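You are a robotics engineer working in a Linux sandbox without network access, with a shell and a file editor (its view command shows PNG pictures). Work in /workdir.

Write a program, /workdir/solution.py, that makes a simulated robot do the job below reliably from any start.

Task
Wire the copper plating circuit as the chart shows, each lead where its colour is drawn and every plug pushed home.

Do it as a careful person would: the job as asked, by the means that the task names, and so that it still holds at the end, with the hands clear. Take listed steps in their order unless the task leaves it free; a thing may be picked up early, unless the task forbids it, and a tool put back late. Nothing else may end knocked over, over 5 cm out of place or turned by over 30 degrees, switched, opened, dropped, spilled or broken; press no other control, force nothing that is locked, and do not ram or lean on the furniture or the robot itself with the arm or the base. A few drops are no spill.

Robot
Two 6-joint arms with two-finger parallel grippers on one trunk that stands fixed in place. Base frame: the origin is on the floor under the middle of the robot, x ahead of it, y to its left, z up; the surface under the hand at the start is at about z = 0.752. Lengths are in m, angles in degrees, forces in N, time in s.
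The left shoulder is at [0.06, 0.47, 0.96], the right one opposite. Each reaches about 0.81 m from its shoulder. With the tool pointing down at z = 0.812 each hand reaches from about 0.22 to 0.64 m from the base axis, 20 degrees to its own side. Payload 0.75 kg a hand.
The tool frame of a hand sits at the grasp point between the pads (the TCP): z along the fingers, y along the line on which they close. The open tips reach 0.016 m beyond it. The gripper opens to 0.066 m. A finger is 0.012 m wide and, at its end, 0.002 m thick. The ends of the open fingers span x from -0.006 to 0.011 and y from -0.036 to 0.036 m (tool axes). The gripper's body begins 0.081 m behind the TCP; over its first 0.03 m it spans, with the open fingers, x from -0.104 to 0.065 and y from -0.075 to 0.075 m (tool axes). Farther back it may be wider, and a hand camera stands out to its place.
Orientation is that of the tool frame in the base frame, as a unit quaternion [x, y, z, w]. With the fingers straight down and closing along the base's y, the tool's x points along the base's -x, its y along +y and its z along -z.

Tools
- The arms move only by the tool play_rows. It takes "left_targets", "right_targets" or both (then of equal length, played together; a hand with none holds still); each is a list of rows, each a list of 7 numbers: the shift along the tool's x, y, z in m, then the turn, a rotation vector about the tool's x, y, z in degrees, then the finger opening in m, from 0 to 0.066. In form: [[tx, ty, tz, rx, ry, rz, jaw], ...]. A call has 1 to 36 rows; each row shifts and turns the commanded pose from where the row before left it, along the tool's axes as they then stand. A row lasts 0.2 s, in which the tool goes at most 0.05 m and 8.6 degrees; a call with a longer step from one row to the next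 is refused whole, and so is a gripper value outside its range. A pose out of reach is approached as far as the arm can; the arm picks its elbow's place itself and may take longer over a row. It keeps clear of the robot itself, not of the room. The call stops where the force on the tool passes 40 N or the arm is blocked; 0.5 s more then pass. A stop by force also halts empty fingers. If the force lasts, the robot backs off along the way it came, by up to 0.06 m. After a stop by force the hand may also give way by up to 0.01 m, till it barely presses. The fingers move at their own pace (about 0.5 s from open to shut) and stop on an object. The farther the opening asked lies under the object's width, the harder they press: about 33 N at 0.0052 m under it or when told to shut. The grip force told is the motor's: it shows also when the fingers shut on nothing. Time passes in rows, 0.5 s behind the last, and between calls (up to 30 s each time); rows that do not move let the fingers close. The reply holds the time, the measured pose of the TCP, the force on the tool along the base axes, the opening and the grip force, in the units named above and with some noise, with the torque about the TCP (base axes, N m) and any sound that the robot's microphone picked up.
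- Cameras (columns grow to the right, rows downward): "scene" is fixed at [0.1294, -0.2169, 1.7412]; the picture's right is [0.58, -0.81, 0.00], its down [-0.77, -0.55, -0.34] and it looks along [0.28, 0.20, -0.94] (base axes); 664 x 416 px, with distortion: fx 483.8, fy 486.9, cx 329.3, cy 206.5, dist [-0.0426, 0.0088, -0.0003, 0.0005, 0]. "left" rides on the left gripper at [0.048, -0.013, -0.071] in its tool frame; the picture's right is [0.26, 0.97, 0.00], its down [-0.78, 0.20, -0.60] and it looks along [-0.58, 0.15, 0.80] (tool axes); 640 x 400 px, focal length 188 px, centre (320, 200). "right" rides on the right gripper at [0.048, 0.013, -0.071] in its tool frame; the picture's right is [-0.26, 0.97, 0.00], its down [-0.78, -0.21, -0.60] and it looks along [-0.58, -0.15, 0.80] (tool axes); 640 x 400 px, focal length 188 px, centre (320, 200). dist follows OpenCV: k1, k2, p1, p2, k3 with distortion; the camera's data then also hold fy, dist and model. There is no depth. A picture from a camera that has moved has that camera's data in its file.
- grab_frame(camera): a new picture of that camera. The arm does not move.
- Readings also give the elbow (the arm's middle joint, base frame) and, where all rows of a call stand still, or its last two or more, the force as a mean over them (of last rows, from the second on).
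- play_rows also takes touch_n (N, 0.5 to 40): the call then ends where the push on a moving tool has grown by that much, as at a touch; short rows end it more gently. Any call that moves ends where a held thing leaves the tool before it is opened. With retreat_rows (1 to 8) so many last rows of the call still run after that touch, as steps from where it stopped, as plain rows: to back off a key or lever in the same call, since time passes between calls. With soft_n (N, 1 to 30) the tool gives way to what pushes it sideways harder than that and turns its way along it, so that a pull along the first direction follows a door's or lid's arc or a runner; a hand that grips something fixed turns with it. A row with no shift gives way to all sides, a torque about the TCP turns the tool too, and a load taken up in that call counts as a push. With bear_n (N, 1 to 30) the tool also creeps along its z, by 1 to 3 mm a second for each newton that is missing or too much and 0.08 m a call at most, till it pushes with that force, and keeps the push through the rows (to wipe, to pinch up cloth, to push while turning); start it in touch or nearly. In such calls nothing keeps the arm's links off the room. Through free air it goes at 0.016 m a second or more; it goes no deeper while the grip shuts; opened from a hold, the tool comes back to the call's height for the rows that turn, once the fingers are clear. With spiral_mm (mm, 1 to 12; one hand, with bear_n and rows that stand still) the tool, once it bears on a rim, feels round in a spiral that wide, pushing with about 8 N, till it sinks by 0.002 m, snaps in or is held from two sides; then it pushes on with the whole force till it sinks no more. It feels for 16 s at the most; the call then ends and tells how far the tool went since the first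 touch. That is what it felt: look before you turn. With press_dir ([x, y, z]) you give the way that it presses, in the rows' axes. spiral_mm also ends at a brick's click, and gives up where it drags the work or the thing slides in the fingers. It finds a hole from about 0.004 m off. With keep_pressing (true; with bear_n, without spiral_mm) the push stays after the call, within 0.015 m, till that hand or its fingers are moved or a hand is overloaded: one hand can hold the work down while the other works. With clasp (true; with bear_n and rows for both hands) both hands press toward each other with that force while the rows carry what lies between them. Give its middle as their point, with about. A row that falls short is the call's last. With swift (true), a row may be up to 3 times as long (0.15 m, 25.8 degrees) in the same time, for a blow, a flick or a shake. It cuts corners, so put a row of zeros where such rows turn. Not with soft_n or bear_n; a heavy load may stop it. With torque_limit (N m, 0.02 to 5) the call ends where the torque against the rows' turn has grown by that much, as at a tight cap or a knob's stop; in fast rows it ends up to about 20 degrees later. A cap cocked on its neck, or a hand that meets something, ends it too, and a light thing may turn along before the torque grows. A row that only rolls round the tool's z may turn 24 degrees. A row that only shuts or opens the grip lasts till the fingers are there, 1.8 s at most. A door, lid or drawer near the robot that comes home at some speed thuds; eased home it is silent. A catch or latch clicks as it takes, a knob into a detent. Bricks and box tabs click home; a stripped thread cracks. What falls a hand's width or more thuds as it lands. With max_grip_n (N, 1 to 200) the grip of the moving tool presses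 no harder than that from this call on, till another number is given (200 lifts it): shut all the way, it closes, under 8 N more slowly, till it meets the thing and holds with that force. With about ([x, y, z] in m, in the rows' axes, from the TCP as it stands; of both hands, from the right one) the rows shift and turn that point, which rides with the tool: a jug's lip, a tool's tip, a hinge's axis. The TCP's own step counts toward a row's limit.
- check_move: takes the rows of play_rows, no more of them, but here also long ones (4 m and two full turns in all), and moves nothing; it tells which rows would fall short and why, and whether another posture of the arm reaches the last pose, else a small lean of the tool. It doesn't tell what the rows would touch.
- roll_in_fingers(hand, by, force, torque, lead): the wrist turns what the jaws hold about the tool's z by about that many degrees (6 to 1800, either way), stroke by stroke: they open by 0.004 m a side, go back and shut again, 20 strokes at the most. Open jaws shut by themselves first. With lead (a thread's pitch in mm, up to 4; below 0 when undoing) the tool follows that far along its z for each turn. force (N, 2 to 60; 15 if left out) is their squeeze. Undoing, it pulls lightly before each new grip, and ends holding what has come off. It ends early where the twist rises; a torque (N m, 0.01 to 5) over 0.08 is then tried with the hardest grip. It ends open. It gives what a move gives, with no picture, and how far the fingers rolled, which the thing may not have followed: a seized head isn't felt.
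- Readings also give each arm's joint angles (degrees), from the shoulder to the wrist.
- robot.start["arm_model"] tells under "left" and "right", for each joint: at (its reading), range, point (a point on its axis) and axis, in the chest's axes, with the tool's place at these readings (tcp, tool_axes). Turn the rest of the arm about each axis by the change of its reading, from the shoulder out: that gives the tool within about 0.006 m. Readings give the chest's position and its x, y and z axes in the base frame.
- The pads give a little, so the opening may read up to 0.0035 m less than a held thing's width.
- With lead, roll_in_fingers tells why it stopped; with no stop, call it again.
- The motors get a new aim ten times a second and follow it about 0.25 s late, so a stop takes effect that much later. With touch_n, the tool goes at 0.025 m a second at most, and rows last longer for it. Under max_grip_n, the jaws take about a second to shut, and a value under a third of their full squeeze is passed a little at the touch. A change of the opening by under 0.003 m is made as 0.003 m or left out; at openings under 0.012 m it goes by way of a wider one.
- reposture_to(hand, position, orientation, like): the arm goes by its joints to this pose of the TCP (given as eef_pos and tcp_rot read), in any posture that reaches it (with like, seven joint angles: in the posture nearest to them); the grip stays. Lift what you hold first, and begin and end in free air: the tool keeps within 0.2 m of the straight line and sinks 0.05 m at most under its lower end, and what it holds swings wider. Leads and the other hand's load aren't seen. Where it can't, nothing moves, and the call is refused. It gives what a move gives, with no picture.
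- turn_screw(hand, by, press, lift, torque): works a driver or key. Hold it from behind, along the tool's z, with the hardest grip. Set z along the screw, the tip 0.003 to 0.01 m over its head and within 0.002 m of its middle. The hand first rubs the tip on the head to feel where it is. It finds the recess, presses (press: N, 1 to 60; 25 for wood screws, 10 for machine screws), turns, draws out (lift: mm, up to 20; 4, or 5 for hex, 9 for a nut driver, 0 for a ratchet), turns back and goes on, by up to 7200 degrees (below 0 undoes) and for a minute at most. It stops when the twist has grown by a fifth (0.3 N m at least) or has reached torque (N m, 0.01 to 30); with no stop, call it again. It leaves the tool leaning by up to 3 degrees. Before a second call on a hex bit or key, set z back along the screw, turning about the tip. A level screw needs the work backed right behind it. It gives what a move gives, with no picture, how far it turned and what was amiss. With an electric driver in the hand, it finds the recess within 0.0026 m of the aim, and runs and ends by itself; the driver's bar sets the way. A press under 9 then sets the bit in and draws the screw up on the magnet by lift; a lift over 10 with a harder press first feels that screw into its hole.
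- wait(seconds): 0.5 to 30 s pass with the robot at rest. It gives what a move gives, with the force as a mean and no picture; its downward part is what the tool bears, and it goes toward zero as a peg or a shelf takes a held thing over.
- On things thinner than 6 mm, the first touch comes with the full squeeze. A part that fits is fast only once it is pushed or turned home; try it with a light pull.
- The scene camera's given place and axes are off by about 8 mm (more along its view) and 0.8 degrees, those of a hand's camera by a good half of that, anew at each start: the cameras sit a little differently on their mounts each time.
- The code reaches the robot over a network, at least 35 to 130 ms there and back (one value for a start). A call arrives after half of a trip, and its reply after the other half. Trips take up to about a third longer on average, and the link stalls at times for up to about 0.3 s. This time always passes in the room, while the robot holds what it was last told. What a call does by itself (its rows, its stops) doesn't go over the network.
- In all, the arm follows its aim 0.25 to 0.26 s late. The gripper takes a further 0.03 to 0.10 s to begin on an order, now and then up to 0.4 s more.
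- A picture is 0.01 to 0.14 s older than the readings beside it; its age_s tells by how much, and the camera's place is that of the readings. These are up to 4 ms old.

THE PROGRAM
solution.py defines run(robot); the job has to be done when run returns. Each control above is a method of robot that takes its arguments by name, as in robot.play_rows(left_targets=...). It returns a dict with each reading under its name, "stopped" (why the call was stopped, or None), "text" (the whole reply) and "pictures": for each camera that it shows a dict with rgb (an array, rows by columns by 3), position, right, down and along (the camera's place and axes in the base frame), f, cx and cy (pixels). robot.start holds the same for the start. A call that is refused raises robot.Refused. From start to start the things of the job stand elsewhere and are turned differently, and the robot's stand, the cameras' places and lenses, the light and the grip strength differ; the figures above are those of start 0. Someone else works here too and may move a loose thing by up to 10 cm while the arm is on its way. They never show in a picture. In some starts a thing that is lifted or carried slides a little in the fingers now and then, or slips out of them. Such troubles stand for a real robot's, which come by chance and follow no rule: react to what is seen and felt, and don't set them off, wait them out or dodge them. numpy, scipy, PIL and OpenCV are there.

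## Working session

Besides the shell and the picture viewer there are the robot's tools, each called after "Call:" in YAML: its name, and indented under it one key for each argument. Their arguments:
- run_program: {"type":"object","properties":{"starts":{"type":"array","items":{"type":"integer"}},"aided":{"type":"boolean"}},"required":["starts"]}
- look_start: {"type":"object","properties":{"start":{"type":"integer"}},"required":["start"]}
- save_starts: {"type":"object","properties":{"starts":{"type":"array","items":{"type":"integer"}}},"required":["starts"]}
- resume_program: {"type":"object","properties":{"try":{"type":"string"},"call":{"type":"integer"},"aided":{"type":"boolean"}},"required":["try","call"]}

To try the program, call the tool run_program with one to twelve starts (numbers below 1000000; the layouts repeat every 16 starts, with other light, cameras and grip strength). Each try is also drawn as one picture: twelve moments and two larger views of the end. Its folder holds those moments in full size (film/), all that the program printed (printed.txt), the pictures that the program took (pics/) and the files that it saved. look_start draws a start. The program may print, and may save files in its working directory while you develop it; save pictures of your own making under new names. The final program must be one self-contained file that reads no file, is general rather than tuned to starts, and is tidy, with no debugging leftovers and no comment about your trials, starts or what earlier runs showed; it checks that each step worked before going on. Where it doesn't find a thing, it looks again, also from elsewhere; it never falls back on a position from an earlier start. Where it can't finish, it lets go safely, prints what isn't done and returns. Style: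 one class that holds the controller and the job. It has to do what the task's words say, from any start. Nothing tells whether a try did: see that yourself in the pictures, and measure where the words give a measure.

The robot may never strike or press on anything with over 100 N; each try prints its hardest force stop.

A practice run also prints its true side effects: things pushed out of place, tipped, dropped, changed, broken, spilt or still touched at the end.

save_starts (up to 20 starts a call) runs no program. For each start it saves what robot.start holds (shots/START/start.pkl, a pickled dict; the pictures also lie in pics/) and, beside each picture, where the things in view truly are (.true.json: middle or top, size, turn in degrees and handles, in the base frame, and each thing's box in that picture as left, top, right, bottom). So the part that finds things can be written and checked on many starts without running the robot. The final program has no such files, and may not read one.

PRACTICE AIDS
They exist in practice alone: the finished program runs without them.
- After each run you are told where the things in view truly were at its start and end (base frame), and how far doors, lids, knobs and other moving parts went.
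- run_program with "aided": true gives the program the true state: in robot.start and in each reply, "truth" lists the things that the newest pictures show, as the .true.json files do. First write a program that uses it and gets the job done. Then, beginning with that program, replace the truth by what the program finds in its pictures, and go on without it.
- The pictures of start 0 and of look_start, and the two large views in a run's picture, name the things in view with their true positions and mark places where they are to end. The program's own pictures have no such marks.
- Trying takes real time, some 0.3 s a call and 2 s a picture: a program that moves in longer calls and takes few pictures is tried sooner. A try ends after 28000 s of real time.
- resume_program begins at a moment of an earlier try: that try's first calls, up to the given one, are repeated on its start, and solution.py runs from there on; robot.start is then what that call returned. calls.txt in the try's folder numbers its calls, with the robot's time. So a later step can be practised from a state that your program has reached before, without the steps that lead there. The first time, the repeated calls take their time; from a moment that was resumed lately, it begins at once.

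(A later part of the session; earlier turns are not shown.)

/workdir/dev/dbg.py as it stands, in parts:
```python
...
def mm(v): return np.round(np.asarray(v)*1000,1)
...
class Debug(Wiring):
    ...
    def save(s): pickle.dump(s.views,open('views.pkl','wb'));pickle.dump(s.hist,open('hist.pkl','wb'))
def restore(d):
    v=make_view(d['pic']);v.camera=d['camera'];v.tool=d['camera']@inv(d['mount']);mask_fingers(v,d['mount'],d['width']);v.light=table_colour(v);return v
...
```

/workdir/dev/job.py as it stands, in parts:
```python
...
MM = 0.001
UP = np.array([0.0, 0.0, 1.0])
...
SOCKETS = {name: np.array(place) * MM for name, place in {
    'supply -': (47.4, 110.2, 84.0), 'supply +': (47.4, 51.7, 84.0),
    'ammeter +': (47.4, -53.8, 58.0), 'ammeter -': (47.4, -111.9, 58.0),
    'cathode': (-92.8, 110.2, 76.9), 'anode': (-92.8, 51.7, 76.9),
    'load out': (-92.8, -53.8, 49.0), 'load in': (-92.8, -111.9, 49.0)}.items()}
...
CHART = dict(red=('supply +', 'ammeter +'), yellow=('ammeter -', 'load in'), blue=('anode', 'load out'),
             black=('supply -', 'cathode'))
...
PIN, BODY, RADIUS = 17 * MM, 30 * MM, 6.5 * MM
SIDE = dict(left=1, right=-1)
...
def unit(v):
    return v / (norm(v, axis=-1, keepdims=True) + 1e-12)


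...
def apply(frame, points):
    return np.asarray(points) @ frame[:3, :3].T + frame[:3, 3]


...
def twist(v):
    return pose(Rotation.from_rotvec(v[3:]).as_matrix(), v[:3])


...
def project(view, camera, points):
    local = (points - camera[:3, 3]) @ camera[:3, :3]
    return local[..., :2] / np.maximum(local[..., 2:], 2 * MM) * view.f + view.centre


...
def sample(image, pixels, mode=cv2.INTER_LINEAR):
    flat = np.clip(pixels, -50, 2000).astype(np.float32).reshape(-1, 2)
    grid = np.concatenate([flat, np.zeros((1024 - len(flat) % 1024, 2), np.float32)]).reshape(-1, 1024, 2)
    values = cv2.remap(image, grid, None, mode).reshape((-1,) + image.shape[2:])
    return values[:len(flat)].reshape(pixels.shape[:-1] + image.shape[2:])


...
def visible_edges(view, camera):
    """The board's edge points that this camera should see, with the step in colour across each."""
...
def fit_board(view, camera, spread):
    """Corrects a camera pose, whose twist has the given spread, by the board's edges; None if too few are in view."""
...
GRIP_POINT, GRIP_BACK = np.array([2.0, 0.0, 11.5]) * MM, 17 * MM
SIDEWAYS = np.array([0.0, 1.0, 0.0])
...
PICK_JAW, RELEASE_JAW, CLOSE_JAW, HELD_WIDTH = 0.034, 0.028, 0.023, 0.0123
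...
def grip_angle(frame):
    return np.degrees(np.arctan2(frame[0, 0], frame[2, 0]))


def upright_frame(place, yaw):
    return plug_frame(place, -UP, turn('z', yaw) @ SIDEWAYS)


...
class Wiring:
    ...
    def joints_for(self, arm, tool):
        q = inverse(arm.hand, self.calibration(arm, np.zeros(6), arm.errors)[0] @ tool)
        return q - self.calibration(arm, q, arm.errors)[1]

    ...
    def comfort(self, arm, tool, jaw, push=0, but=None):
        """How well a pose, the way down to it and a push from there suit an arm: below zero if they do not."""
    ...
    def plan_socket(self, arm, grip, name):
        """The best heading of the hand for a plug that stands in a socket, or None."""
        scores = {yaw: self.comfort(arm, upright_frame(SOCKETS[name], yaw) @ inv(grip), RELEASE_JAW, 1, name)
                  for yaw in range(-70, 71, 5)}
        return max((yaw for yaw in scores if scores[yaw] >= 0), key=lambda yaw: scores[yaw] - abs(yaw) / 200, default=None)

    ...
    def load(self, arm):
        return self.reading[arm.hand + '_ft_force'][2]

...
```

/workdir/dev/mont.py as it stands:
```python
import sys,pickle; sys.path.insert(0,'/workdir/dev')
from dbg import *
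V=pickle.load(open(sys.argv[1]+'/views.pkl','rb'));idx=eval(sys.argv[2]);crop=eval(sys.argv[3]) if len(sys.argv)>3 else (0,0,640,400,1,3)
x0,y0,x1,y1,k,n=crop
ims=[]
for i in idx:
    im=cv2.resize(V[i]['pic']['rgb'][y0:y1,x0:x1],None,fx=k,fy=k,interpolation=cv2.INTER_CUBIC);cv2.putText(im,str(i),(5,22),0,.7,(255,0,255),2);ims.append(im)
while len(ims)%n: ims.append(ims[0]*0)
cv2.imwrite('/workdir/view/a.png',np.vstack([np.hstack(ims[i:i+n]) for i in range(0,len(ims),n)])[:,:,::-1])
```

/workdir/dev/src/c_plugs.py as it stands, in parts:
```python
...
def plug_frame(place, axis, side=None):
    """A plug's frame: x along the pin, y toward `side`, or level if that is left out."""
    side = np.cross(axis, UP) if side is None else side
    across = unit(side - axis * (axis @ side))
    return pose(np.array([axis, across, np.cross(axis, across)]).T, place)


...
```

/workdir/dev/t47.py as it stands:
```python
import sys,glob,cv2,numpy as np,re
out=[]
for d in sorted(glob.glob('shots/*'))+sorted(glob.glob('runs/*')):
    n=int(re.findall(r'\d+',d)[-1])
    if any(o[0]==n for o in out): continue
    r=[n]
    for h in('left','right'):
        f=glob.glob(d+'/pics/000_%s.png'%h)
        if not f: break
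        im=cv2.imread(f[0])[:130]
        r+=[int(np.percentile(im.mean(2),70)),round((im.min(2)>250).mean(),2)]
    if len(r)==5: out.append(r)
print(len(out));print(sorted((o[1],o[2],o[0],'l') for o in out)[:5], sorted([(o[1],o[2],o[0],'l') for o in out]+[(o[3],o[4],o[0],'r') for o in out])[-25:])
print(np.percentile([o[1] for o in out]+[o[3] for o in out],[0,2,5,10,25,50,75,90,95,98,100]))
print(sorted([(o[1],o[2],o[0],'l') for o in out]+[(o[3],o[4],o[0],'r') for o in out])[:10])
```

```bash
cd /workdir; python3 dev/t47.py | sed 's/np.float64//g'
```

```text
132
[(96, (0.0), 1070, 'l'), (109, (0.0), 1043, 'l'), (114, (0.0), 154, 'l'), (115, (0.0), 168, 'l'), (116, (0.0), 1057, 'l')] [(193, (0.02), 1013, 'l'), (193, (0.05), 0, 'r'), (196, (0.0), 1016, 'r'), (197, (0.04), 1020, 'l'), (198, (0.04), 1078, 'r'), (199, (0.04), 13, 'r'), (201, (0.03), 1076, 'r'), (202, (0.02), 1015, 'r'), (203, (0.0), 177, 'r'), (206, (0.0), 8, 'r'), (207, (0.0), 106, 'r'), (207, (0.0), 1064, 'r'), (207, (0.03), 1030, 'r'), (211, (0.02), 108, 'r'), (211, (0.03), 1071, 'r'), (214, (0.0), 166, 'r'), (214, (0.11), 1039, 'r'), (216, (0.16), 14, 'l'), (219, (0.06), 11, 'r'), (219, (0.08), 1012, 'r'), (225, (0.06), 6, 'r'), (228, (0.15), 1053, 'r'), (230, (0.04), 12, 'r'), (232, (0.1), 1021, 'r'), (255, (0.85), 169, 'r')]
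[ 96.   118.26 123.   129.   138.   152.5  170.25 192.   207.   219.
 255.  ]
[(96, (0.0), 1070, 'l'), (109, (0.0), 1043, 'l'), (114, (0.0), 154, 'l'), (115, (0.0), 168, 'l'), (116, (0.0), 1057, 'l'), (118, (0.0), 151, 'l'), (119, (0.0), 131, 'r'), (120, (0.0), 130, 'l'), (120, (0.0), 1011, 'l'), (120, (0.0), 1047, 'l')]
```

```bash
cd /workdir; python3 - <<'E'
import cv2,numpy as np
f=['runs/028_start169/pics/000_right.png','runs/028_start169/pics/000_left.png','shots/1021/pics/000_right.png','shots/1053/pics/000_right.png','shots/14/pics/000_left.png','shots/1070/pics/000_left.png']
ims=[cv2.resize(cv2.imread(x),None,fx=.66,fy=.66,interpolation=cv2.INTER_AREA) for x in f]
cv2.imwrite('view/a.png',np.vstack([np.hstack(ims[:3]),np.hstack(ims[3:])]))
E
```

```text
(no output)
```

View /workdir/view/a.png

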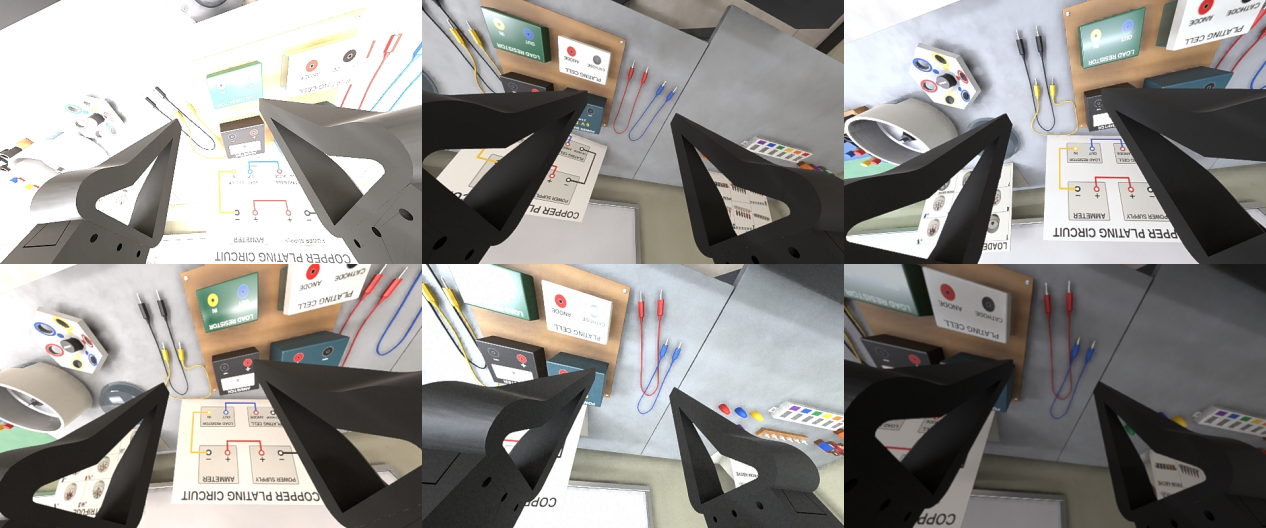

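```bash
cd /workdir; cat > dev/t48.py <<'E'
import sys,re; sys.path.insert(0,'/workdir/dev')
from dbg import *
def nums(s): return np.array([float(x) for x in re.findall(r'-?\d+\.\d*',s)])
out=[]
for run in sorted(glob.glob('runs/01[789]_*')+glob.glob('runs/028_*')):
    V=pickle.load(open(run+'/views.pkl','rb'));views=[];pecks=[]
    for l in open(run+'/log.txt'):
        if 'CHECKP' in l or '* lean' in l or 'landing' in l: views=[];pecks=[]
        m=re.match(r'#\d+ look (\d+)',l)
        if m: last=int(m[1])
        if '* held' in l:
            n=nums(l);views.append((last,n[:3]*MM,n[3],n[4],n[5]))
        if '* pecked' in l:
            p=nums(l);pecks.append(p)
            if p[2]<-4:
                vs=[]
                for i,place,ang,lean,q in views:
                    d=V[i]
                    if d['model'][2,3]>.2 or d['model'][2,3]<.06: continue
                    a=unit(np.array([np.sin(np.radians(ang)),np.radians(lean),np.cos(np.radians(ang))]));f=plug_frame(place,a,SIDEWAYS)
                    if (d['model']@f)[2,0]<-.95: vs.append(dict(d,frame=f,i=i,hq=q))
                if vs:
                    tip=apply(vs[-1]['model']@vs[-1]['frame'],[PIN,0,0]);name=min(SOCKETS,key=lambda n:norm(SOCKETS[n]-tip))
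                    out.append(dict(run=run,name=name,views=vs,pecks=np.array(pecks)))
                views=[];pecks=[]
pickle.dump(out,open('dev/t48.pkl','wb'));print(len(out),np.bincount([len(o['pecks']) for o in out]))
E
python3 dev/t48.py; cat > dev/t49.py <<'E'
import sys,re; sys.path.insert(0,'/workdir/dev')
from dbg import *
O=pickle.load(open('dev/t48.pkl','rb'));R=[]
for o in O:
    d=o['views'][-1];S=SOCKETS[o['name']];tip=apply(d['model']@d['frame'],[PIN,0,0]);eye=(d['model']@d['mount'])[:3,3]
    al=unit((tip-eye)*[1,1,0]);B=np.array([al,np.cross(UP,al),UP])
    hole=B@o['pecks'][-1]
    res=[B@(apply(d['model']@d['mount']@inv(d['camera']),S)-S)*1e3 for d in o['views'][-2:]]
    rim=np.median(o['pecks'][:-1,2]) if len(o['pecks'])>1 else np.nan
    R.append([*hole[:2],*res[-1],*np.mean(res,0),rim,len(o['pecks'])])
    if len(o['pecks'])>2: print(o['run'][5:],o['name'],d['hand'],len(o['pecks']),'hole',hole[:2],'res',res[-1],'rim %.1f'%rim,'slope %.2f'%(-(tip-eye)[2]/norm((tip-eye)[:2])),d['anchored'])
R=np.array(R);np.set_printoptions(precision=2)
print(R[:,:2].mean(0),R[:,:2].std(0),'res',R[:,2:5].mean(0),R[:,2:5].std(0))
for k in(0,1): print(np.polyfit(R[:,2+k],R[:,k],1),(R[:,k]-R[:,2+k]).std())
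m=~np.isnan(R[:,8]);print(np.polyfit(R[m,8],R[m,0],1),np.corrcoef(R[m,8],R[m,0])[0,1])
E
python3 dev/t49.py
```

```text
170 [  0 115  25  11   4   6   2   1   1   0   3   0   0   0   2]
018_start146 load out left 6 hole [-2.5  0.1] res [ 0.3 -0.2  0.2] rim 0.1 slope 0.39 True
018_start153 supply + left 3 hole [-3.1  0.5] res [-0.  -0.3 -0.5] rim 0.3 slope 0.48 True
018_start154 ammeter + right 3 hole [-3.9  0.6] res [-0.1  0.4 -0.2] rim 0.5 slope 0.54 True
018_start154 anode left 3 hole [-0.2  0.5] res [ 0.7 -0.6 -1. ] rim 0.9 slope 0.24 True
018_start157 ammeter + right 5 hole [-4.   0.6] res [-0.5  0.2 -0.6] rim 0.0 slope 0.60 True
018_start157 load in right 3 hole [-1.6  0.8] res [-1.7  1.  -0.8] rim -0.2 slope 0.59 True
018_start157 anode left 5 hole [ 0.4 -0.4] res [ 0.8 -0.3 -0.5] rim 0.1 slope 0.44 True
018_start157 load out right 14 hole [-0.8  0.7] res [ 0.2  0.2 -0.8] rim -1.1 slope 0.63 True
018_start157 supply - right 4 hole [-1.5 -0.8] res [ 0.4 -0.7  0.2] rim -0.3 slope 0.42 True
019_start147 load in right 5 hole [-1.1  1.4] res [-0.3  1.  -0.8] rim -0.3 slope 0.50 True
019_start147 cathode right 10 hole [ 1.1 -1.7] res [-0.  -1.2 -0.1] rim -0.5 slope 0.47 True
019_start150 load in right 10 hole [0.9 0.3] res [-0.   0.3 -0.2] rim -0.5 slope 0.57 True
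019_start150 cathode right 3 hole [-1.9 -0.8] res [-0.8 -0.  -0.3] rim 0.5 slope 0.48 True
019_start151 load in right 3 hole [-2.2  2.3] res [-0.  0.  0.] rim -1.1 slope 0.46 False
019_start151 load out right 4 hole [-2.4  0.1] res [ 0.6  0.3 -0.5] rim -0.8 slope 0.52 True
019_start152 cathode right 8 hole [ 0.5 -1.8] res [ 0.3 -1.9  0.2] rim 0.7 slope 0.54 True
019_start155 anode left 3 hole [-1.  -1.3] res [-0.1 -1.  -0.9] rim -0.6 slope 0.46 True
019_start156 supply - right 3 hole [-1.1 -0.9] res [-0.8  0.1 -0.2] rim 0.3 slope 0.34 True
019_start158 ammeter + right 10 hole [0.2 0.8] res [-0.2  0.5 -0.2] rim 0.7 slope 0.52 True
019_start159 ammeter + left 4 hole [-2.7  0.2] res [ 0.2 -0.   0.9] rim 1.9 slope 0.48 True
019_start159 cathode right 3 hole [ 0.4 -0.3] res [ 0.1 -0.7 -0.2] rim 0.0 slope 0.42 True
019_start160 load out left 4 hole [-2.9  0.2] res [ 0.5 -0.3  0.4] rim 0.8 slope 0.44 True
028_start168 ammeter - right 3 hole [-4.2 -0.3] res [-0.4  0.2 -0.1] rim 1.6 slope 0.41 True
028_start168 cathode right 14 hole [-1.  -1.9] res [-0.1 -1.   0. ] rim 1.4 slope 0.45 True
028_start168 cathode right 6 hole [-1.7 -1.1] res [ 0.3 -1.  -0.1] rim 2.1 slope 0.62 True
028_start169 anode left 3 hole [-2.6 -0.6] res [ 0.1 -0.8 -1.1] rim -0.8 slope 0.45 True
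028_start177 anode left 5 hole [-0.6 -0.9] res [ 0.5 -0.9 -0.4] rim -2.5 slope 0.53 True
028_start177 supply - right 5 hole [ 0.2 -0.5] res [ 0.1 -0.8  0.3] rim 0.7 slope 0.38 True
028_start178 cathode right 5 hole [ 1.3 -1.1] res [-0.  -1.2 -0.3] rim 0.0 slope 0.36 True
028_start178 supply - left 7 hole [-2.4 -0.1] res [-0.9 -0.1 -0.6] rim -0.2 slope 0.45 True
[-1.2 -0.2] [1.04 0.71] res [-0.09 -0.15 -0.16] [0.46 0.54 0.44]
[ 0.39 -1.16] 1.064797948331135
[ 0.89 -0.07] 0.518438873169106
[-0.21 -1.05] -0.12095945092119592
```

```bash
cd /workdir; awk '/CHECKPOINT red 77/,/CHECKPOINT red 111/' runs/028_start177/log.txt | grep -v "press\|hover" | cut -c1-230 | head -60; python3 dev/mont.py runs/028_start177 "[20,21,22,23,24,25]" "(120,0,520,300,1.05,3)"
```

```text
CHECKPOINT red 77
#78 right 28 t 109.0 at [-101.  -357.8  283.1] lag [-0.2  1.  -0.2  0.6 -0.4 -0.2] F [5.3, 0.7, 0.1] w 0.0277 0.1   
#79 left 11 t 111.8 at [-21.9 257.9 168.1] lag [ 0.1 -0.7  0.8 -0.1 -0.6  0.1] F [-8.8, 6.1, -2.1] w 0.0659 0.1   
#80 look 18 left True q 0.59 n 153 s 0.0 [-0.   0.   0.3] [ 0. -0. -0.]
       truth  ; tool pitch 20.2 
  * seen red [-35.4 251.6   6.3] yaw -56.4 pitch 0.1 q 0.73 sh 1.00 like 0.97 0 0.08
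  * lean (81, 0)
#81 left 12 t 115.0 at [-23.9 234.4  87.2] lag [ 0.2 -0.4 -0.8 -0.3  0.6 -0.2] F [1.6, -1.6, 2.4] w 0.034 0.0   
#82 look 19 left True q 0.39 n 210 s 0.4 [-0.4 -0.1 -0. ] [ 0.2 -0.1 -0.1]
       truth red [-28.5 242.    7. ] yaw 125 tilt 91 ; tool pitch 9.5 
  * lean (81, 0)
#83 left 4 t 116.7 at [-26.2 234.8  39. ] lag [ 0.3 -0.4 -0.5 -0.5  0.4 -0.1] F [2.1, -1.6, 1.9] w 0.034 0.1   
#84 look 20 left True q 0.33 n 93 s 0.4 [-0.1 -0.2 -0.6] [-0.  -0.1  0.2]
       truth red [-28.5 242.    7. ] yaw 125 tilt 91 ; tool pitch 9.4 
#85 left 3 t 118.0 at [-23.8 233.2  30.5] lag [ 0.1 -0.4  0.2 -0.1  0.3  0.1] F [-6.3, 6.3, 1.2] w 0.0231 0.2   
#86 left 2 t 119.0 at [-25.9 232.4  22.4] lag [-0.2 -0.4 -0.5 -0.1  0.2  0.3] F [-0.2, 1.0, 1.6] w 0.0231 0.1   
#87 left 2 t 120.0 at [-25.1 233.6  17.2] lag [-0.1 -0.5 -0.5 -0.6  0.3  0.3] F [2.0, -1.8, 3.4] w 0.0229 0.2   
#88 look 21 left False None
       truth red [-29.5 242.    7. ] yaw 127 tilt 90 ; tool pitch 9.1 
  * aside [0.8]
#89 left 4 t 121.7 at [-24.7 234.7  16.7] lag [-0.1 -0.5 -0.4 -0.3  0.2  0. ] F [-0.3, 0.1, 5.2] w 0.0126 33.8 {'max_grip_n': 200}  
  * expected red [18.6  0.  13.3] ang 80.9 lean 0.0 q 0.00
#90 left 4 t 123.0 at [-24.9 235.6  75.4] lag [ 0.   1.8  0.6 -0.2 -0.3 -0.1] F [-1.3, 1.7, -4.0] w 0.0126 32.5   
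#91 look 22 left True q 0.43 n 201 s 0.9 [-0.7  0.2  1. ] [ 0.   0.2 -0.1]
       truth red [-29.5 244.   66. ] yaw 125 tilt 91 ; tool pitch 9.4 held centre [-29.7 242.4  64.4]
  * held red [19.4 -0.1 12.6] ang 80.9 lean 0.1 q 0.58  0.58 0.55 
#92 left 21 t 128.6 at [-27.3 265.5  65.3] lag [-0.1  0.2 -0.4 -0.3  0.3  0.4] F [3.0, -2.2, 0.7] w 0.0126 32.9   
#93 left 6 t 130.3 at [-25.1 264.3  18. ] lag [-0.1 -1.  -0.4 -0.3 -0.1  0.1] F [2.3, -1.9, 5.3] w 0.0126 33.0   
#94 left 4 t 131.7 at [-25.7 264.8  16.3] lag [-0.  -0.7 -0.4 -0.5 -0.1  0.3] F [0.0, -0.9, 4.1] w 0.0193 1.6 {'max_grip_n': 200}  
#95 left 6 t 133.5 at [-24.7 268.3  14. ] lag [-0.3 -0.4  0.   0.2  0.3 -0.2] F [-7.5, 2.8, 1.7] w 0.0193 0.5   
#96 look 23 left False None
       truth red [-37.5 258.   15. ] yaw 204 tilt 110 | blu [-56.5 348.    7. ] yaw -39 tilt 90 | blu [-97.5 296.    7. ] yaw -30 tilt 90 ; tool pitch 37.2 
#97 left 6 t 135.9 at [-30.7 260.3  14.5] lag [ 0.1 -0.6  0.4 -0.3 -0.1 -0.2] F [-6.5, 3.4, 2.3] w 0.0223 0.0   
  * aside [0.2]
#98 left 4 t 137.6 at [-30.7 260.   14.5] lag [ 0.1 -0.5  0.3 -0.4 -0.1  0.1] F [-6.3, 3.8, 1.6] w 0.0124 33.3 {'max_grip_n': 200}  
  * expected red [15.   0.  20.7] ang 52.8 lean -0.0 q 0.00
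#99 left 4 t 139.0 at [-29.9 259.7  72.9] lag [ 0.1  2.2 -0.6 -0.1  0.   0.3] F [7.2, -3.2, -3.9] w 0.0124 33.6   
#100 look 24 left True q 0.41 n 122 s 0.2 [ 0.2 -0.2 -0.5] [-0.  -0.1 -0. ]
       truth red [-52.5 252.   72. ] yaw 197 tilt 103 ; tool pitch 37.1 held centre [-42.3 255.4  65.9]
  * held red [29.3  1.  20.3] ang 68.4 lean 2.3 q 0.68 SLID 0.23 0.68 
#101 left 34 t 147.2 at [ 43.5  60.3 174.5] lag [ 0.1 -0.4 -0.3  0.8  0.3 -1.2] F [-2.1, 2.1, 0.8] w 0.0122 32.9   
#102 look 25 left True q 0.46 n 186 s 0.7 [-0.5  0.7  1.4] [-0.1 -0.  -0.2]
       truth red [ 45.5  51.  152. ] yaw 110 tilt 2 ; tool pitch 67.8 held centre [ 45.9  51.6 152.5]
  * held red [28.8  0.9 21.4] ang 66.3 lean 2.0 q 0.57  0.57 0.53 
#104 left 45 t 157.2 at [12.6 68.6 97.9] lag [0. 0. 0. 0. 0. 0.] F [1.3, -3.5, 0.1] w 0.0122 33.0  stopped in row 6 (left hand): the force on the tool passed its limit at 41 N (the readings are from after the stop); the commanded 
red lead: the left arm was stopped: stopped in row 6 (left hand): the force on the tool passed its limit at 41 N (the readings are from after the stop); the commanded pose is now the measured one
#105 left 3 t 158.4 at [ 12.1  69.9 128.3] lag [ 0.   1.6  0.6 -0.4 -0.   0.5] F [-0.2, 0.9, -3.4] w 0.0122 32.7   ['stops so far: 1, the hardest at 41 N']
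#106 left 22 t 163.7 at [-17.9 275.4  69.4] lag [-0.2 -0.9 -0.6 -0.3  0.2  0.2] F [2.9, -1.6, 1.6] w 0.0122 32.7   ['stops so far: 1, the hardest at 41 N']
#107 left 6 t 165.5 at [-20.2 275.8  18.2] lag [-0.1 -1.  -0.1 -0.7  0.7  0.3] F [-0.4, -1.3, 1.8] w 0.0122 32.5   ['stops so far: 1, the hardest at 41 N']
#108 left 2 t 166.4 at [-21.  275.2  18.9] lag [-0.   0.5  0.  -0.3  0.2  0.3] F [4.0, -2.5, -0.8] w 0.0122 33.3   ['stops so far: 1, the hardest at 41 N']
#109 left 4 t 167.8 at [-21.2 274.7  19.2] lag [ 0.   0.5  0.1 -0.6  0.2  0.6] F [1.8, -1.8, -1.5] w 0.0281 0.1 {'max_grip_n': 200}  ['stops so far: 1, the hardest at 41 N']
#110 left 4 t 169.2 at [-11.9 286.8  64.7] lag [-0.2  1.2  0.6 -0.3 -0.1 -0.1] F [0.2, -0.6, -3.6] w 0.0281 0.1   ['stops so far: 1, the hardest at 41 N']
#111 left 3 t 170.3 at [-10.8 287.  108.6] lag [-0.   1.4  0.4 -0.3  0.1  0.2] F [-0.6, -0.1, -2.8] w 0.0281 0.0   ['stops so far: 1, the hardest at 41 N']
CHECKPOINT red 111
```

View /workdir/view/a.png

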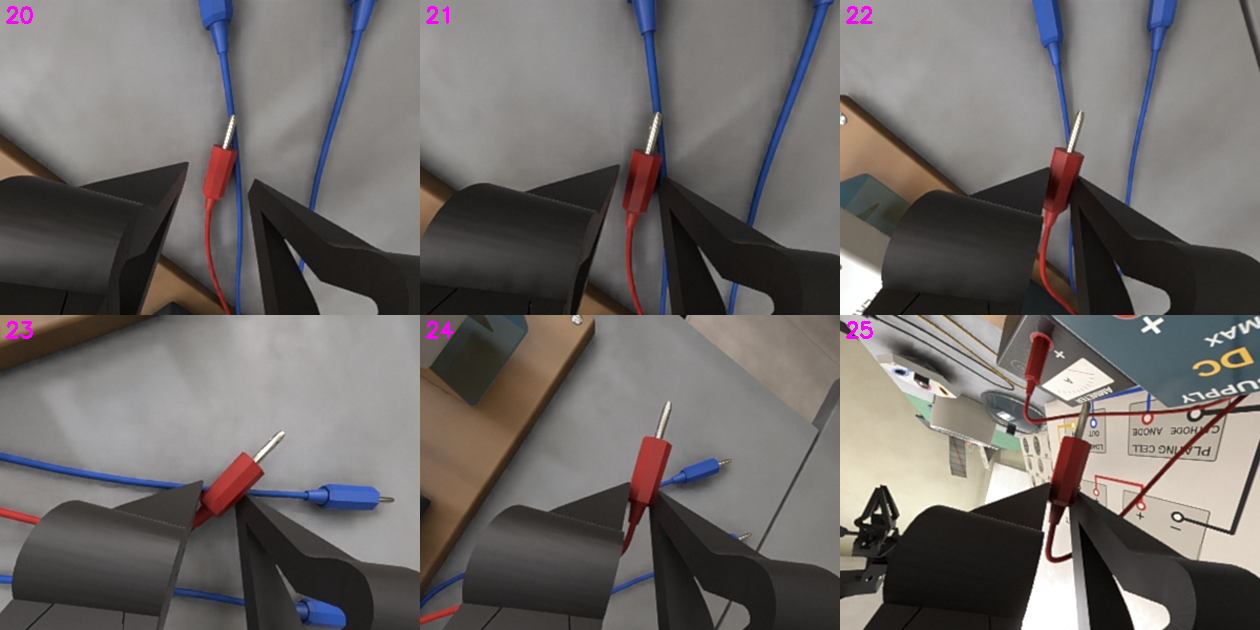

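```bash
cd /workdir; python3 - <<'E'
import sys; sys.path.insert(0,'dev')
from dbg import *
H=pickle.load(open('runs/028_start177/hist.pkl','rb'))
for h in H:
    if 99<=h['n']<=106: print(h['n'],h['q'],mm(h['tool'][:3,3]),h['tool'][:3,2])
class R: start=None;Refused=Exception
c=Wiring.__new__(Wiring);vars(c).update(pickle.load(open('runs/028_start177/state_77.pkl','rb')))
arm=c.arms[0]
for p,a,l in(([29.3,1,20.3],68.4,2.3),([28.8,.9,21.4],66.3,2)):
    f=plug_frame(np.array(p)*MM,unit(np.array([np.sin(np.radians(a)),np.radians(l),np.cos(np.radians(a))])),SIDEWAYS)
    y=c.plan_socket(arm,f,'supply +');print(y,c.joints_for(arm,upright_frame(SOCKETS['supply +']+.045*UP,y)@inv(f)))
    print([(y,round(c.comfort(arm,upright_frame(SOCKETS['supply +'],y)@inv(f),RELEASE_JAW,1,'supply +'),2)) for y in range(-70,71,10)])
E
awk '/CHECKPOINT blue 267/,/CHECKPOINT blue 344/' runs/028_start177/log.txt | grep "peck\|look\|held\|standing" | cut -c1-150 | tail -32
```

```text
99 [-28.3  54.1  57.8 -28.9  92.2 -41.2] [-29.9 259.7  72.9] [-0.6 -0.2 -0.8]
101 [-40.1  43.   76.2 -99.2  26.  109.2] [ 43.5  60.3 174.5] [ 0.3 -0.9 -0.4]
104 [-58.7  48.1  72.8  64.7  31.8 -83.8] [12.6 68.6 97.9] [ 0.7 -0.3 -0.6]
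105 [-58.7  44.8  72.6  59.5  33.5 -77.5] [ 12.1  69.9 128.3] [ 0.7 -0.3 -0.6]
106 [-27.   39.4  82.6 -28.5  62.7 -64.4] [-17.9 275.4  69.4] [-0.2 -0.3 -0.9]
-70 [ -40.1   44.4   76.3 -103.7   26.4  114.4]
[(-70, np.float64(0.86)), (-60, np.float64(-3.46)), (-50, np.float64(-16.16)), (-40, np.float64(-7.1)), (-30, np.float64(0.41)), (-20, np.float64(0.45)), (-10, np.float64(0.36)), (0, np.float64(-4.49)), (10, np.float64(-17.92)), (20, np.float64(-23.38)), (30, np.float64(-23.28)), (40, np.float64(-23.19)), (50, np.float64(-23.1)), (60, np.float64(-23.03)), (70, np.float64(-22.96))]
-20 [ -58.2   46.1   71.6   85.8   32.  -104.5]
[(-70, np.float64(0.79)), (-60, np.float64(-5.16)), (-50, np.float64(-14.56)), (-40, np.float64(-9.33)), (-30, np.float64(0.38)), (-20, np.float64(0.83)), (-10, np.float64(0.46)), (0, np.float64(-4.14)), (10, np.float64(-18.04)), (20, np.float64(-22.75)), (30, np.float64(-22.68)), (40, np.float64(-22.62)), (50, np.float64(-22.56)), (60, np.float64(-22.5)), (70, np.float64(-22.46))]
#285 look 67 left False None
#288 look 68 left True q 0.46 n 132 s 0.9 [-0.  -1.2 -0.1] [ 0.2  0.1 -0. ]
       truth blu [ 16.5 226.   66. ] yaw 56 tilt 90 ; tool pitch 37.8 held centre [ 20.2 231.5  64.2]
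  * held blue [27.3  2.6 33.8] ang 62.1 lean 2.7 q 0.55 SLID 0.32 0.55 
#290 look 69 left True q 0.44 n 366 s 1.3 [ 0.3  0.9 -0.1] [0.  0.  0.3]
       truth blu [-93.5  53.  150. ] yaw -44 tilt 9 ; tool pitch 62.2 held centre [-91.6  52.5 150.7]
  * held blue [27.1  2.9 35.1] ang 60.5 lean 3.5 q 0.43  0.43 0.45 
#292 look 70 left True q 0.38 n 432 s 1.1 [0.6 0.9 0.2] [-0.   0.1  0.2]
       truth blu [-95.5  54.  128. ] yaw -44 tilt 7 ; tool pitch 60.3 held centre [-92.8  54.  127.6]
  * held blue [27.5  2.9 34.4] ang 62.5 lean 3.4 q 0.42  0.42 0.43 
#294 look 71 left True q 0.36 n 409 s 0.9 [0.6 0.7 0.2] [0.  0.1 0.2]
       truth blu [-93.5  54.  117. ] yaw -44 tilt 9 ; tool pitch 62.4 held centre [-91.3  53.8 117.2]
  * held blue [26.7  3.  36.8] ang 58.5 lean 3.4 q 0.42  0.42 0.42 
  * peck [-1.  0.  0.] [-1.  -0.5  3.8] lag [ 0.1 -1.   0.7  0.2  0.1  0.2] F [-1.9, 4.3, 2.0] 0.0122
  * pecked [-0.1 -1.3 -2.4]
  * peck [-1.5  0.5  0. ] [-1.5  1.9 -0.1] lag [-0.  -0.6 -0.5 -0.1  0.5  0.3] F [-0.5, 0.3, 1.0] 0.0122
  * pecked [-0.5  1.6 -2.5]
  * peck [-1.5  0.   0. ] [-0.6  0.7  1.9] lag [ 0.3 -0.8  0.7 -0.1  0.4  0.3] F [-1.8, 6.2, 1.2] 0.0122
  * pecked [-1.  -1.9 -2.3]
  * peck [-2.  0.  0.] [-0.7  0.3  2.8] lag [ 0.2 -0.6 -0.5  0.1  0.6  0.3] F [0.3, -1.0, 2.0] 0.012
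  * pecked [-2.  -0.  -2.5]
#326 look 72 left True q 0.35 n 460 s 0.8 [ 0.5  0.8 -0.4] [0.1 0.1 0.2]
       truth blu [-99.5  54.  116. ] yaw -45 tilt 7 ; tool pitch 58.4 held centre [-96.4  54.  115.1]
  * held blue [26.3  2.7 37. ] ang 57.4 lean 3.0 q 0.41  0.41 0.41 
  * peck [-0.5  0.   0. ] [2.3 0.8 2.4] lag [ 0.4 -0.8  0.6  0.1  0.2  0.3] F [-1.7, 5.0, 1.8] 0.012
  * pecked [-0.6 -0.9 -6.1]
#339 look 73 left True q 0.40 n 467 s 1.3 [ 0.7  1.  -0.7] [0.  0.1 0.2]
  * standing False blue [-92.9  51.7  79.7] yaw 2.1 pitch -90.0 q 0.03 sh 1.00 like 0.00 gap 2.8
#342 look 74 right True q 0.50 n 581 s 0.4 [ 0.7  0.5 -0.4] [ 0.1 -0.   0. ]
  * standing blue [-92.6  51.6  81.9] yaw 157.2 pitch -89.9 q 0.03 sh 1.00 like 0.00 gap 5.0
#344 look 75 right True q 0.44 n 473 s 0.4 [ 0.4  0.6 -0.2] [ 0.  -0.   0.1]
  * standing blue [-92.8  51.6  81. ] yaw 96.9 pitch -90.0 q 0.03 sh 1.00 like 0.00 gap 4.1
```

```bash
cd /workdir; cat > dev/t50.py <<'E'
import sys; sys.path.insert(0,'/workdir/dev')
from dbg import *
V=pickle.load(open('runs/%s/views.pkl'%sys.argv[1],'rb'));ims=[]
for i in eval(sys.argv[2]):
    d=V[i];v=restore(d);K=2
    im=cv2.resize(d['pic']['rgb'][:250,40:600],None,fx=K,fy=K,interpolation=cv2.INTER_CUBIC)
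    f=fit_board(v,v.camera,np.diag([.004]*3+[.012]*3));print(i,f.quality,f.count,mm(f.twist[:3]),np.degrees(f.twist[3:]))
    for cam,col in((v.camera,(255,0,255)),(v.camera@twist(f.twist),(0,160,0))):
        p,t,c=visible_edges(v,cam)
        for x,y in (project(v,cam,p)-[40,0]+.5)*K: cv2.circle(im,(int(x),int(y)),1,col,-1)
    ims.append(im)
cv2.imwrite('view/a.png',np.vstack(ims)[...,::-1])
E
python3 dev/t50.py 028_start169 "[32,0]"
```

```text
32 0.20797255994216388 324 [-1.5  0.8  2.5] [-0.4 -0.1 -0.3]
0 0.3197741096105068 221 [ 0.1 -0.9  0.7] [-0.   0.1  0.1]
```

View /workdir/view/a.png

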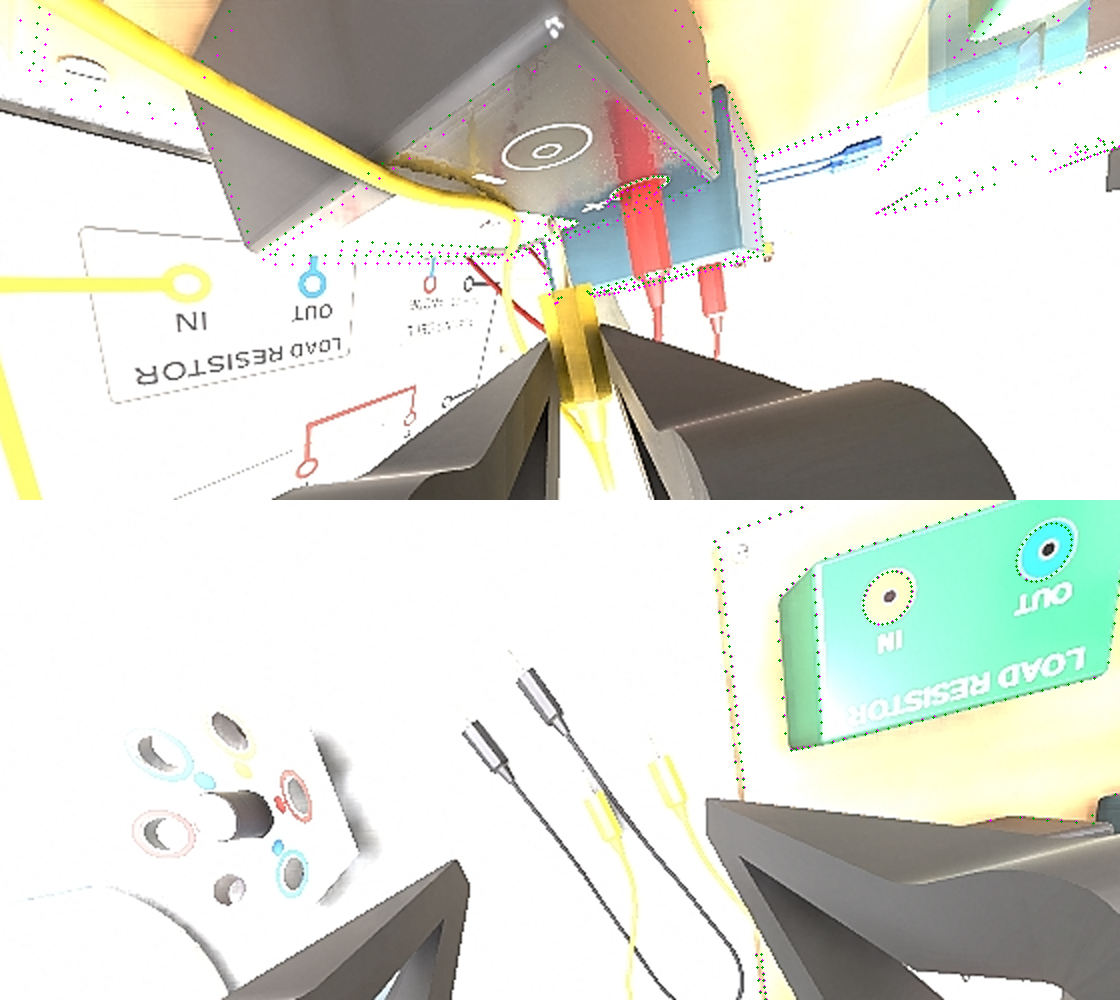

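```bash
cd /workdir; cat > dev/t51.py <<'E'
import sys,re; sys.path.insert(0,'/workdir/dev')
from dbg import *
def find_ring(view, socket):
    """Where in its plane the rings of a socket are seen, and how clearly."""
    angles = np.arange(32) * np.pi / 16
    spokes = np.c_[np.cos(angles), np.sin(angles), 0 * angles]
    radii = np.r_[1.2:4.3:0.4, 8.2:11.1:0.4] * MM
    for reach, step in ((7, 0.5), (0.6, 0.1)):
        centres = socket + np.mgrid[-reach:reach + 0.01:step, -reach:reach + 0.01:step, :1].reshape(3, -1).T * MM
        pixels = project(view, view.camera, centres[:, None, None] + radii[:, None, None] * spokes)
        profile = sample(view.image, pixels)
        steps = np.delete(profile[:, 2:] - profile[:, :-2], [6, 7], 1)
        steps /= norm(steps, axis=3, keepdims=True) + 15
        score = (steps.mean(2) ** 2).sum(2).mean(1)
        socket = centres[score.argmax()]
    return socket, score.max() ** 0.5
if __name__=='__main__':
  O=pickle.load(open('dev/t48.pkl','rb'));R=[];ims=[]
  for o in O:
    d=o['views'][-1];S=SOCKETS[o['name']];tip=apply(d['model']@d['frame'],[PIN,0,0]);eye=(d['model']@d['mount'])[:3,3]
    al=unit((tip-eye)*[1,1,0]);B=np.array([al,np.cross(UP,al),UP])
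    hole=B@o['pecks'][-1]
    v=restore(d);t=time.time();p,q=find_ring(v,S);t=time.time()-t
    e=v.camera[:3,3];ray=unit(p-e);near=e+ray*(ray@(S-e))
    M=d['model']@d['mount']@inv(d['camera'])
    res=B@(apply(M,S)-S)*1e3;pl=B@(apply(M,p)-S)*1e3;ne=B@(apply(M,near)-S)*1e3
    rim=np.median(o['pecks'][:-1,2]) if len(o['pecks'])>1 else np.nan
    R.append([*hole[:2],*res,*pl,*ne,q,rim,len(o['pecks']),-ray[2]/norm(ray[:2])])
    if q<.33 or norm(p-S)>.002:
        print(o['run'][5:],o['name'],d['i'],len(o['pecks']),'hole',hole[:2],'res',res,'plane',pl[:2],'q %.2f'%q)
        c=project(v,v.camera,S);x,y=np.int32(c);im=cv2.resize(np.pad(d['pic']['rgb'],((40,40),(40,40),(0,0)))[y:y+80,x:x+80],None,fx=2,fy=2,interpolation=cv2.INTER_CUBIC)
        for P,col in((S,(255,0,255)),(p,(0,255,0))): cv2.circle(im,tuple(np.int32((project(v,v.camera,P)-[x-40,y-40]+.5)*2)),1,col,-1)
        ims.append(im)
  R=np.array(R);np.save('dev/t51.npy',R);np.set_printoptions(precision=2);print(t,np.percentile(R[:,11],[0,2,10,50,90]))
  for n,c in(('res',2),('plane',5),('near',8)):
    for k in(0,1): print(n,k,np.polyfit(R[:,c+k],R[:,k],1),(R[:,k]-R[:,c+k]).std(),R[:,k].std())
  while len(ims)%8: ims.append(0*ims[0])
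  cv2.imwrite('view/a.png',np.vstack([np.hstack(ims[k:k+8]) for k in range(0,len(ims),8)])[...,::-1])
E
python3 dev/t51.py | tail -40
```

```text
018_start146 ammeter - 25 1 hole [-1.6  0.4] res [-0.4  0.1  0.1] plane [2.3 0. ] q 0.36
018_start146 cathode 62 1 hole [ 0.6 -0.9] res [-0.1 -0.5 -0.6] plane [ 2.4 -1.3] q 0.55
018_start153 ammeter - 25 1 hole [-1.8  1.1] res [-0.   0.   0.2] plane [1.8 1.6] q 0.33
018_start154 cathode 77 2 hole [-1.1 -0.9] res [-0.1 -0.  -0. ] plane [ 2.5 -0.6] q 0.54
019_start145 supply - 87 2 hole [-1.2 -0.4] res [-0.  -0.9  0.4] plane [ 0.8 -0.9] q 0.30
019_start148 supply - 67 1 hole [ 0.4 -1.2] res [ 0. -0.  0.] plane [ 3.4 -1.7] q 0.32
019_start150 cathode 98 3 hole [-1.9 -0.8] res [-0.8 -0.  -0.3] plane [ 1.5 -1. ] q 0.59
019_start151 load in 43 3 hole [-2.2  2.3] res [-0.  0.  0.] plane [-4.1  2.8] q 0.72
019_start156 supply - 79 3 hole [-1.1 -0.9] res [-0.8  0.1 -0.2] plane [ 0.7 -1.2] q 0.38
019_start156 cathode 90 2 hole [ 0.4 -0.6] res [-0.2  0.6 -0.2] plane [ 2.3 -0.1] q 0.53
019_start158 load in 47 2 hole [-3.   1.8] res [-0.  0. -0.] plane [-5.9  2.2] q 0.70
019_start159 supply - 75 1 hole [-1.  -1.5] res [-0.1 -0.7  0.8] plane [ 1.9 -1.2] q 0.40
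019_start160 supply - 65 1 hole [-0.6 -1.3] res [-0.4 -0.4  0.1] plane [ 2.8 -1.8] q 0.32
019_start160 cathode 76 1 hole [-0.6 -1.4] res [ 0.5 -0.2 -0.7] plane [ 2.4 -1.5] q 0.58
028_start168 cathode 66 14 hole [-1.  -1.9] res [-0.1 -1.   0. ] plane [ 2.5 -2.1] q 0.50
028_start177 supply - 93 5 hole [ 0.2 -0.5] res [ 0.1 -0.8  0.3] plane [ 0.9 -0.8] q 0.31
028_start177 cathode 104 1 hole [-0.1 -0.9] res [-0.6 -0.1 -0.2] plane [ 1.4 -0.6] q 0.60
0.027850627899169922 [0.3  0.33 0.45 0.64 0.72]
res 0 [ 0.39 -1.16] 1.064797948331135 1.0436377247248763
res 1 [ 0.89 -0.07] 0.518438873169106 0.7059589708884596
plane 0 [ 0.38 -1.47] 1.1343019799129013 1.0436377247248763
plane 1 [0.79 0.03] 0.40831958497041226 0.7059589708884596
near 0 [ 0.62 -1.25] 1.019174751812757 1.0436377247248763
near 1 [0.79 0.03] 0.40695964179136745 0.7059589708884596
```

View /workdir/view/a.png

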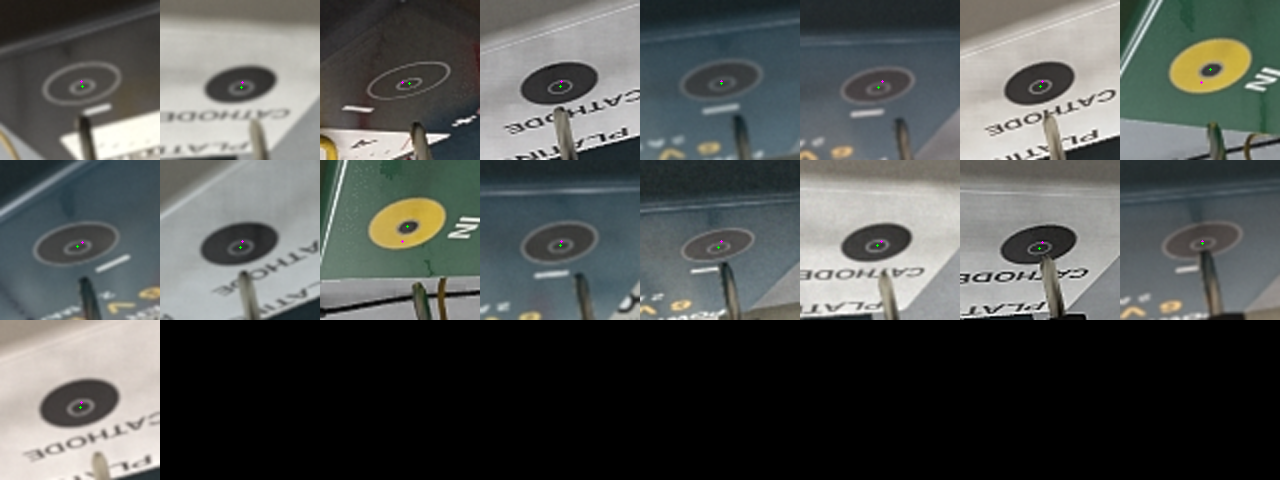

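```bash
cd /workdir; cat > dev/t52.py <<'E'
import sys,re; sys.path.insert(0,'/workdir/dev')
from dbg import *
from t51 import find_ring
O=pickle.load(open('dev/t48.pkl','rb'));R=np.load('dev/t51.npy');np.set_printoptions(precision=2)
for name in SOCKETS:
  for hand in SIDE:
    m=np.array([o['name']==name and o['views'][-1]['hand']==hand for o in O])
    if m.any(): print('%-10s %-5s'%(name,hand),m.sum(),'pecks %.1f'%R[m,13].mean(),'hole',R[m,:2].mean(0),R[m,:2].std(0),'near',R[m,8:11].mean(0),'plane-res',(R[m,5:7]-R[m,2:4]).mean(0),'hole-near',(R[m,:2]-R[m,8:10]).mean(0),(R[m,:2]-R[m,8:10]).std(0))
for c in CHART:
    m=np.array([o['views'][-1]['held']['colour']==c for o in O]);print(c,(R[m,:2]-R[m,8:10]).mean(0),(R[m,:2]-R[m,8:10]).std(0))
# same start and hand
import collections
g=collections.defaultdict(list)
for o,r in zip(O,R): g[o['run'],o['views'][-1]['hand']].append(r[0]-r[8])
print('within',np.sqrt(np.mean([np.var(x,ddof=1) for x in g.values() if len(x)>2])))
F=np.array([[1,*mm(apply(inv(o['views'][-1]['frame']),GRIP_POINT))[::2],grip_angle(o['views'][-1]['frame']),r[8],r[10],r[14]] for o,r in zip(O,R)])
w=np.linalg.lstsq(F,R[:,0],rcond=None)[0];print(w,F.std(0),F.mean(0),(R[:,0]-F@w).std())
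E
python3 dev/t52.py
```

```text
supply -   left  5 pecks 2.6 hole [-1.33 -0.14] [1.13 0.18] near [-0.63 -0.4  -0.4 ] plane-res [ 0.61 -0.12] hole-near [-0.7   0.26] [1.   0.16]
supply -   right 14 pecks 1.7 hole [-0.8  -0.96] [0.82 0.36] near [ 0.09 -1.15  0.83] plane-res [ 1.5  -0.58] hole-near [-0.89  0.19] [0.84 0.33]
supply +   left  26 pecks 1.2 hole [-1.54 -0.14] [0.7 0.5] near [ 0.01 -0.31  0.18] plane-res [ 0.71 -0.13] hole-near [-1.55  0.16] [0.8  0.44]
ammeter +  left  11 pecks 1.4 hole [-1.86  0.05] [0.59 0.38] near [-0.03  0.22  0.44] plane-res [0.5  0.16] hole-near [-1.83 -0.18] [0.59 0.33]
ammeter +  right 8 pecks 2.9 hole [-1.77  0.33] [1.43 0.56] near [-0.06  0.49  0.11] plane-res [0.45 0.09] hole-near [-1.71 -0.15] [1.4  0.55]
ammeter -  right 19 pecks 1.2 hole [-1.48  0.2 ] [1.1  0.48] near [-0.32  0.16  0.46] plane-res [ 1.25 -0.24] hole-near [-1.16  0.04] [1.02 0.41]
cathode    right 23 pecks 3.0 hole [-0.18 -1.  ] [1.05 0.48] near [ 0.25 -1.02  0.52] plane-res [ 1.39 -0.37] hole-near [-0.42  0.03] [1.   0.31]
anode      left  25 pecks 1.7 hole [-1.32 -0.53] [0.83 0.41] near [ 0.42 -0.89 -0.32] plane-res [ 0.73 -0.3 ] hole-near [-1.74  0.36] [0.79 0.39]
load out   left  15 pecks 1.6 hole [-1.16  0.13] [0.83 0.5 ] near [0.49 0.07 0.36] plane-res [0.59 0.1 ] hole-near [-1.65  0.06] [0.93 0.29]
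load out   right 5 pecks 4.4 hole [-0.96  0.64] [0.75 0.26] near [ 0.5   0.53 -0.01] plane-res [0.84 0.22] hole-near [-1.46  0.11] [0.97 0.31]
load in    right 19 pecks 2.2 hole [-1.27  0.39] [0.98 0.75] near [-0.14  0.46 -0.42] plane-res [-0.03  0.11] hole-near [-1.13 -0.07] [0.85 0.39]
red [-1.65  0.02] [0.91 0.47]
yellow [-1.14 -0.01] [0.94 0.4 ]
blue [-1.68  0.23] [0.86 0.38]
black [-0.61  0.11] [0.98 0.32]
within 0.9233548326507742
[ 1.88  0.01 -0.16 -0.04  0.45  0.29 -1.  ] [0.   3.21 2.05 4.15 0.46 0.57 0.1 ] [  1.   -18.14   0.5   56.15   0.09   0.18   0.56] 0.9238074037684852
```

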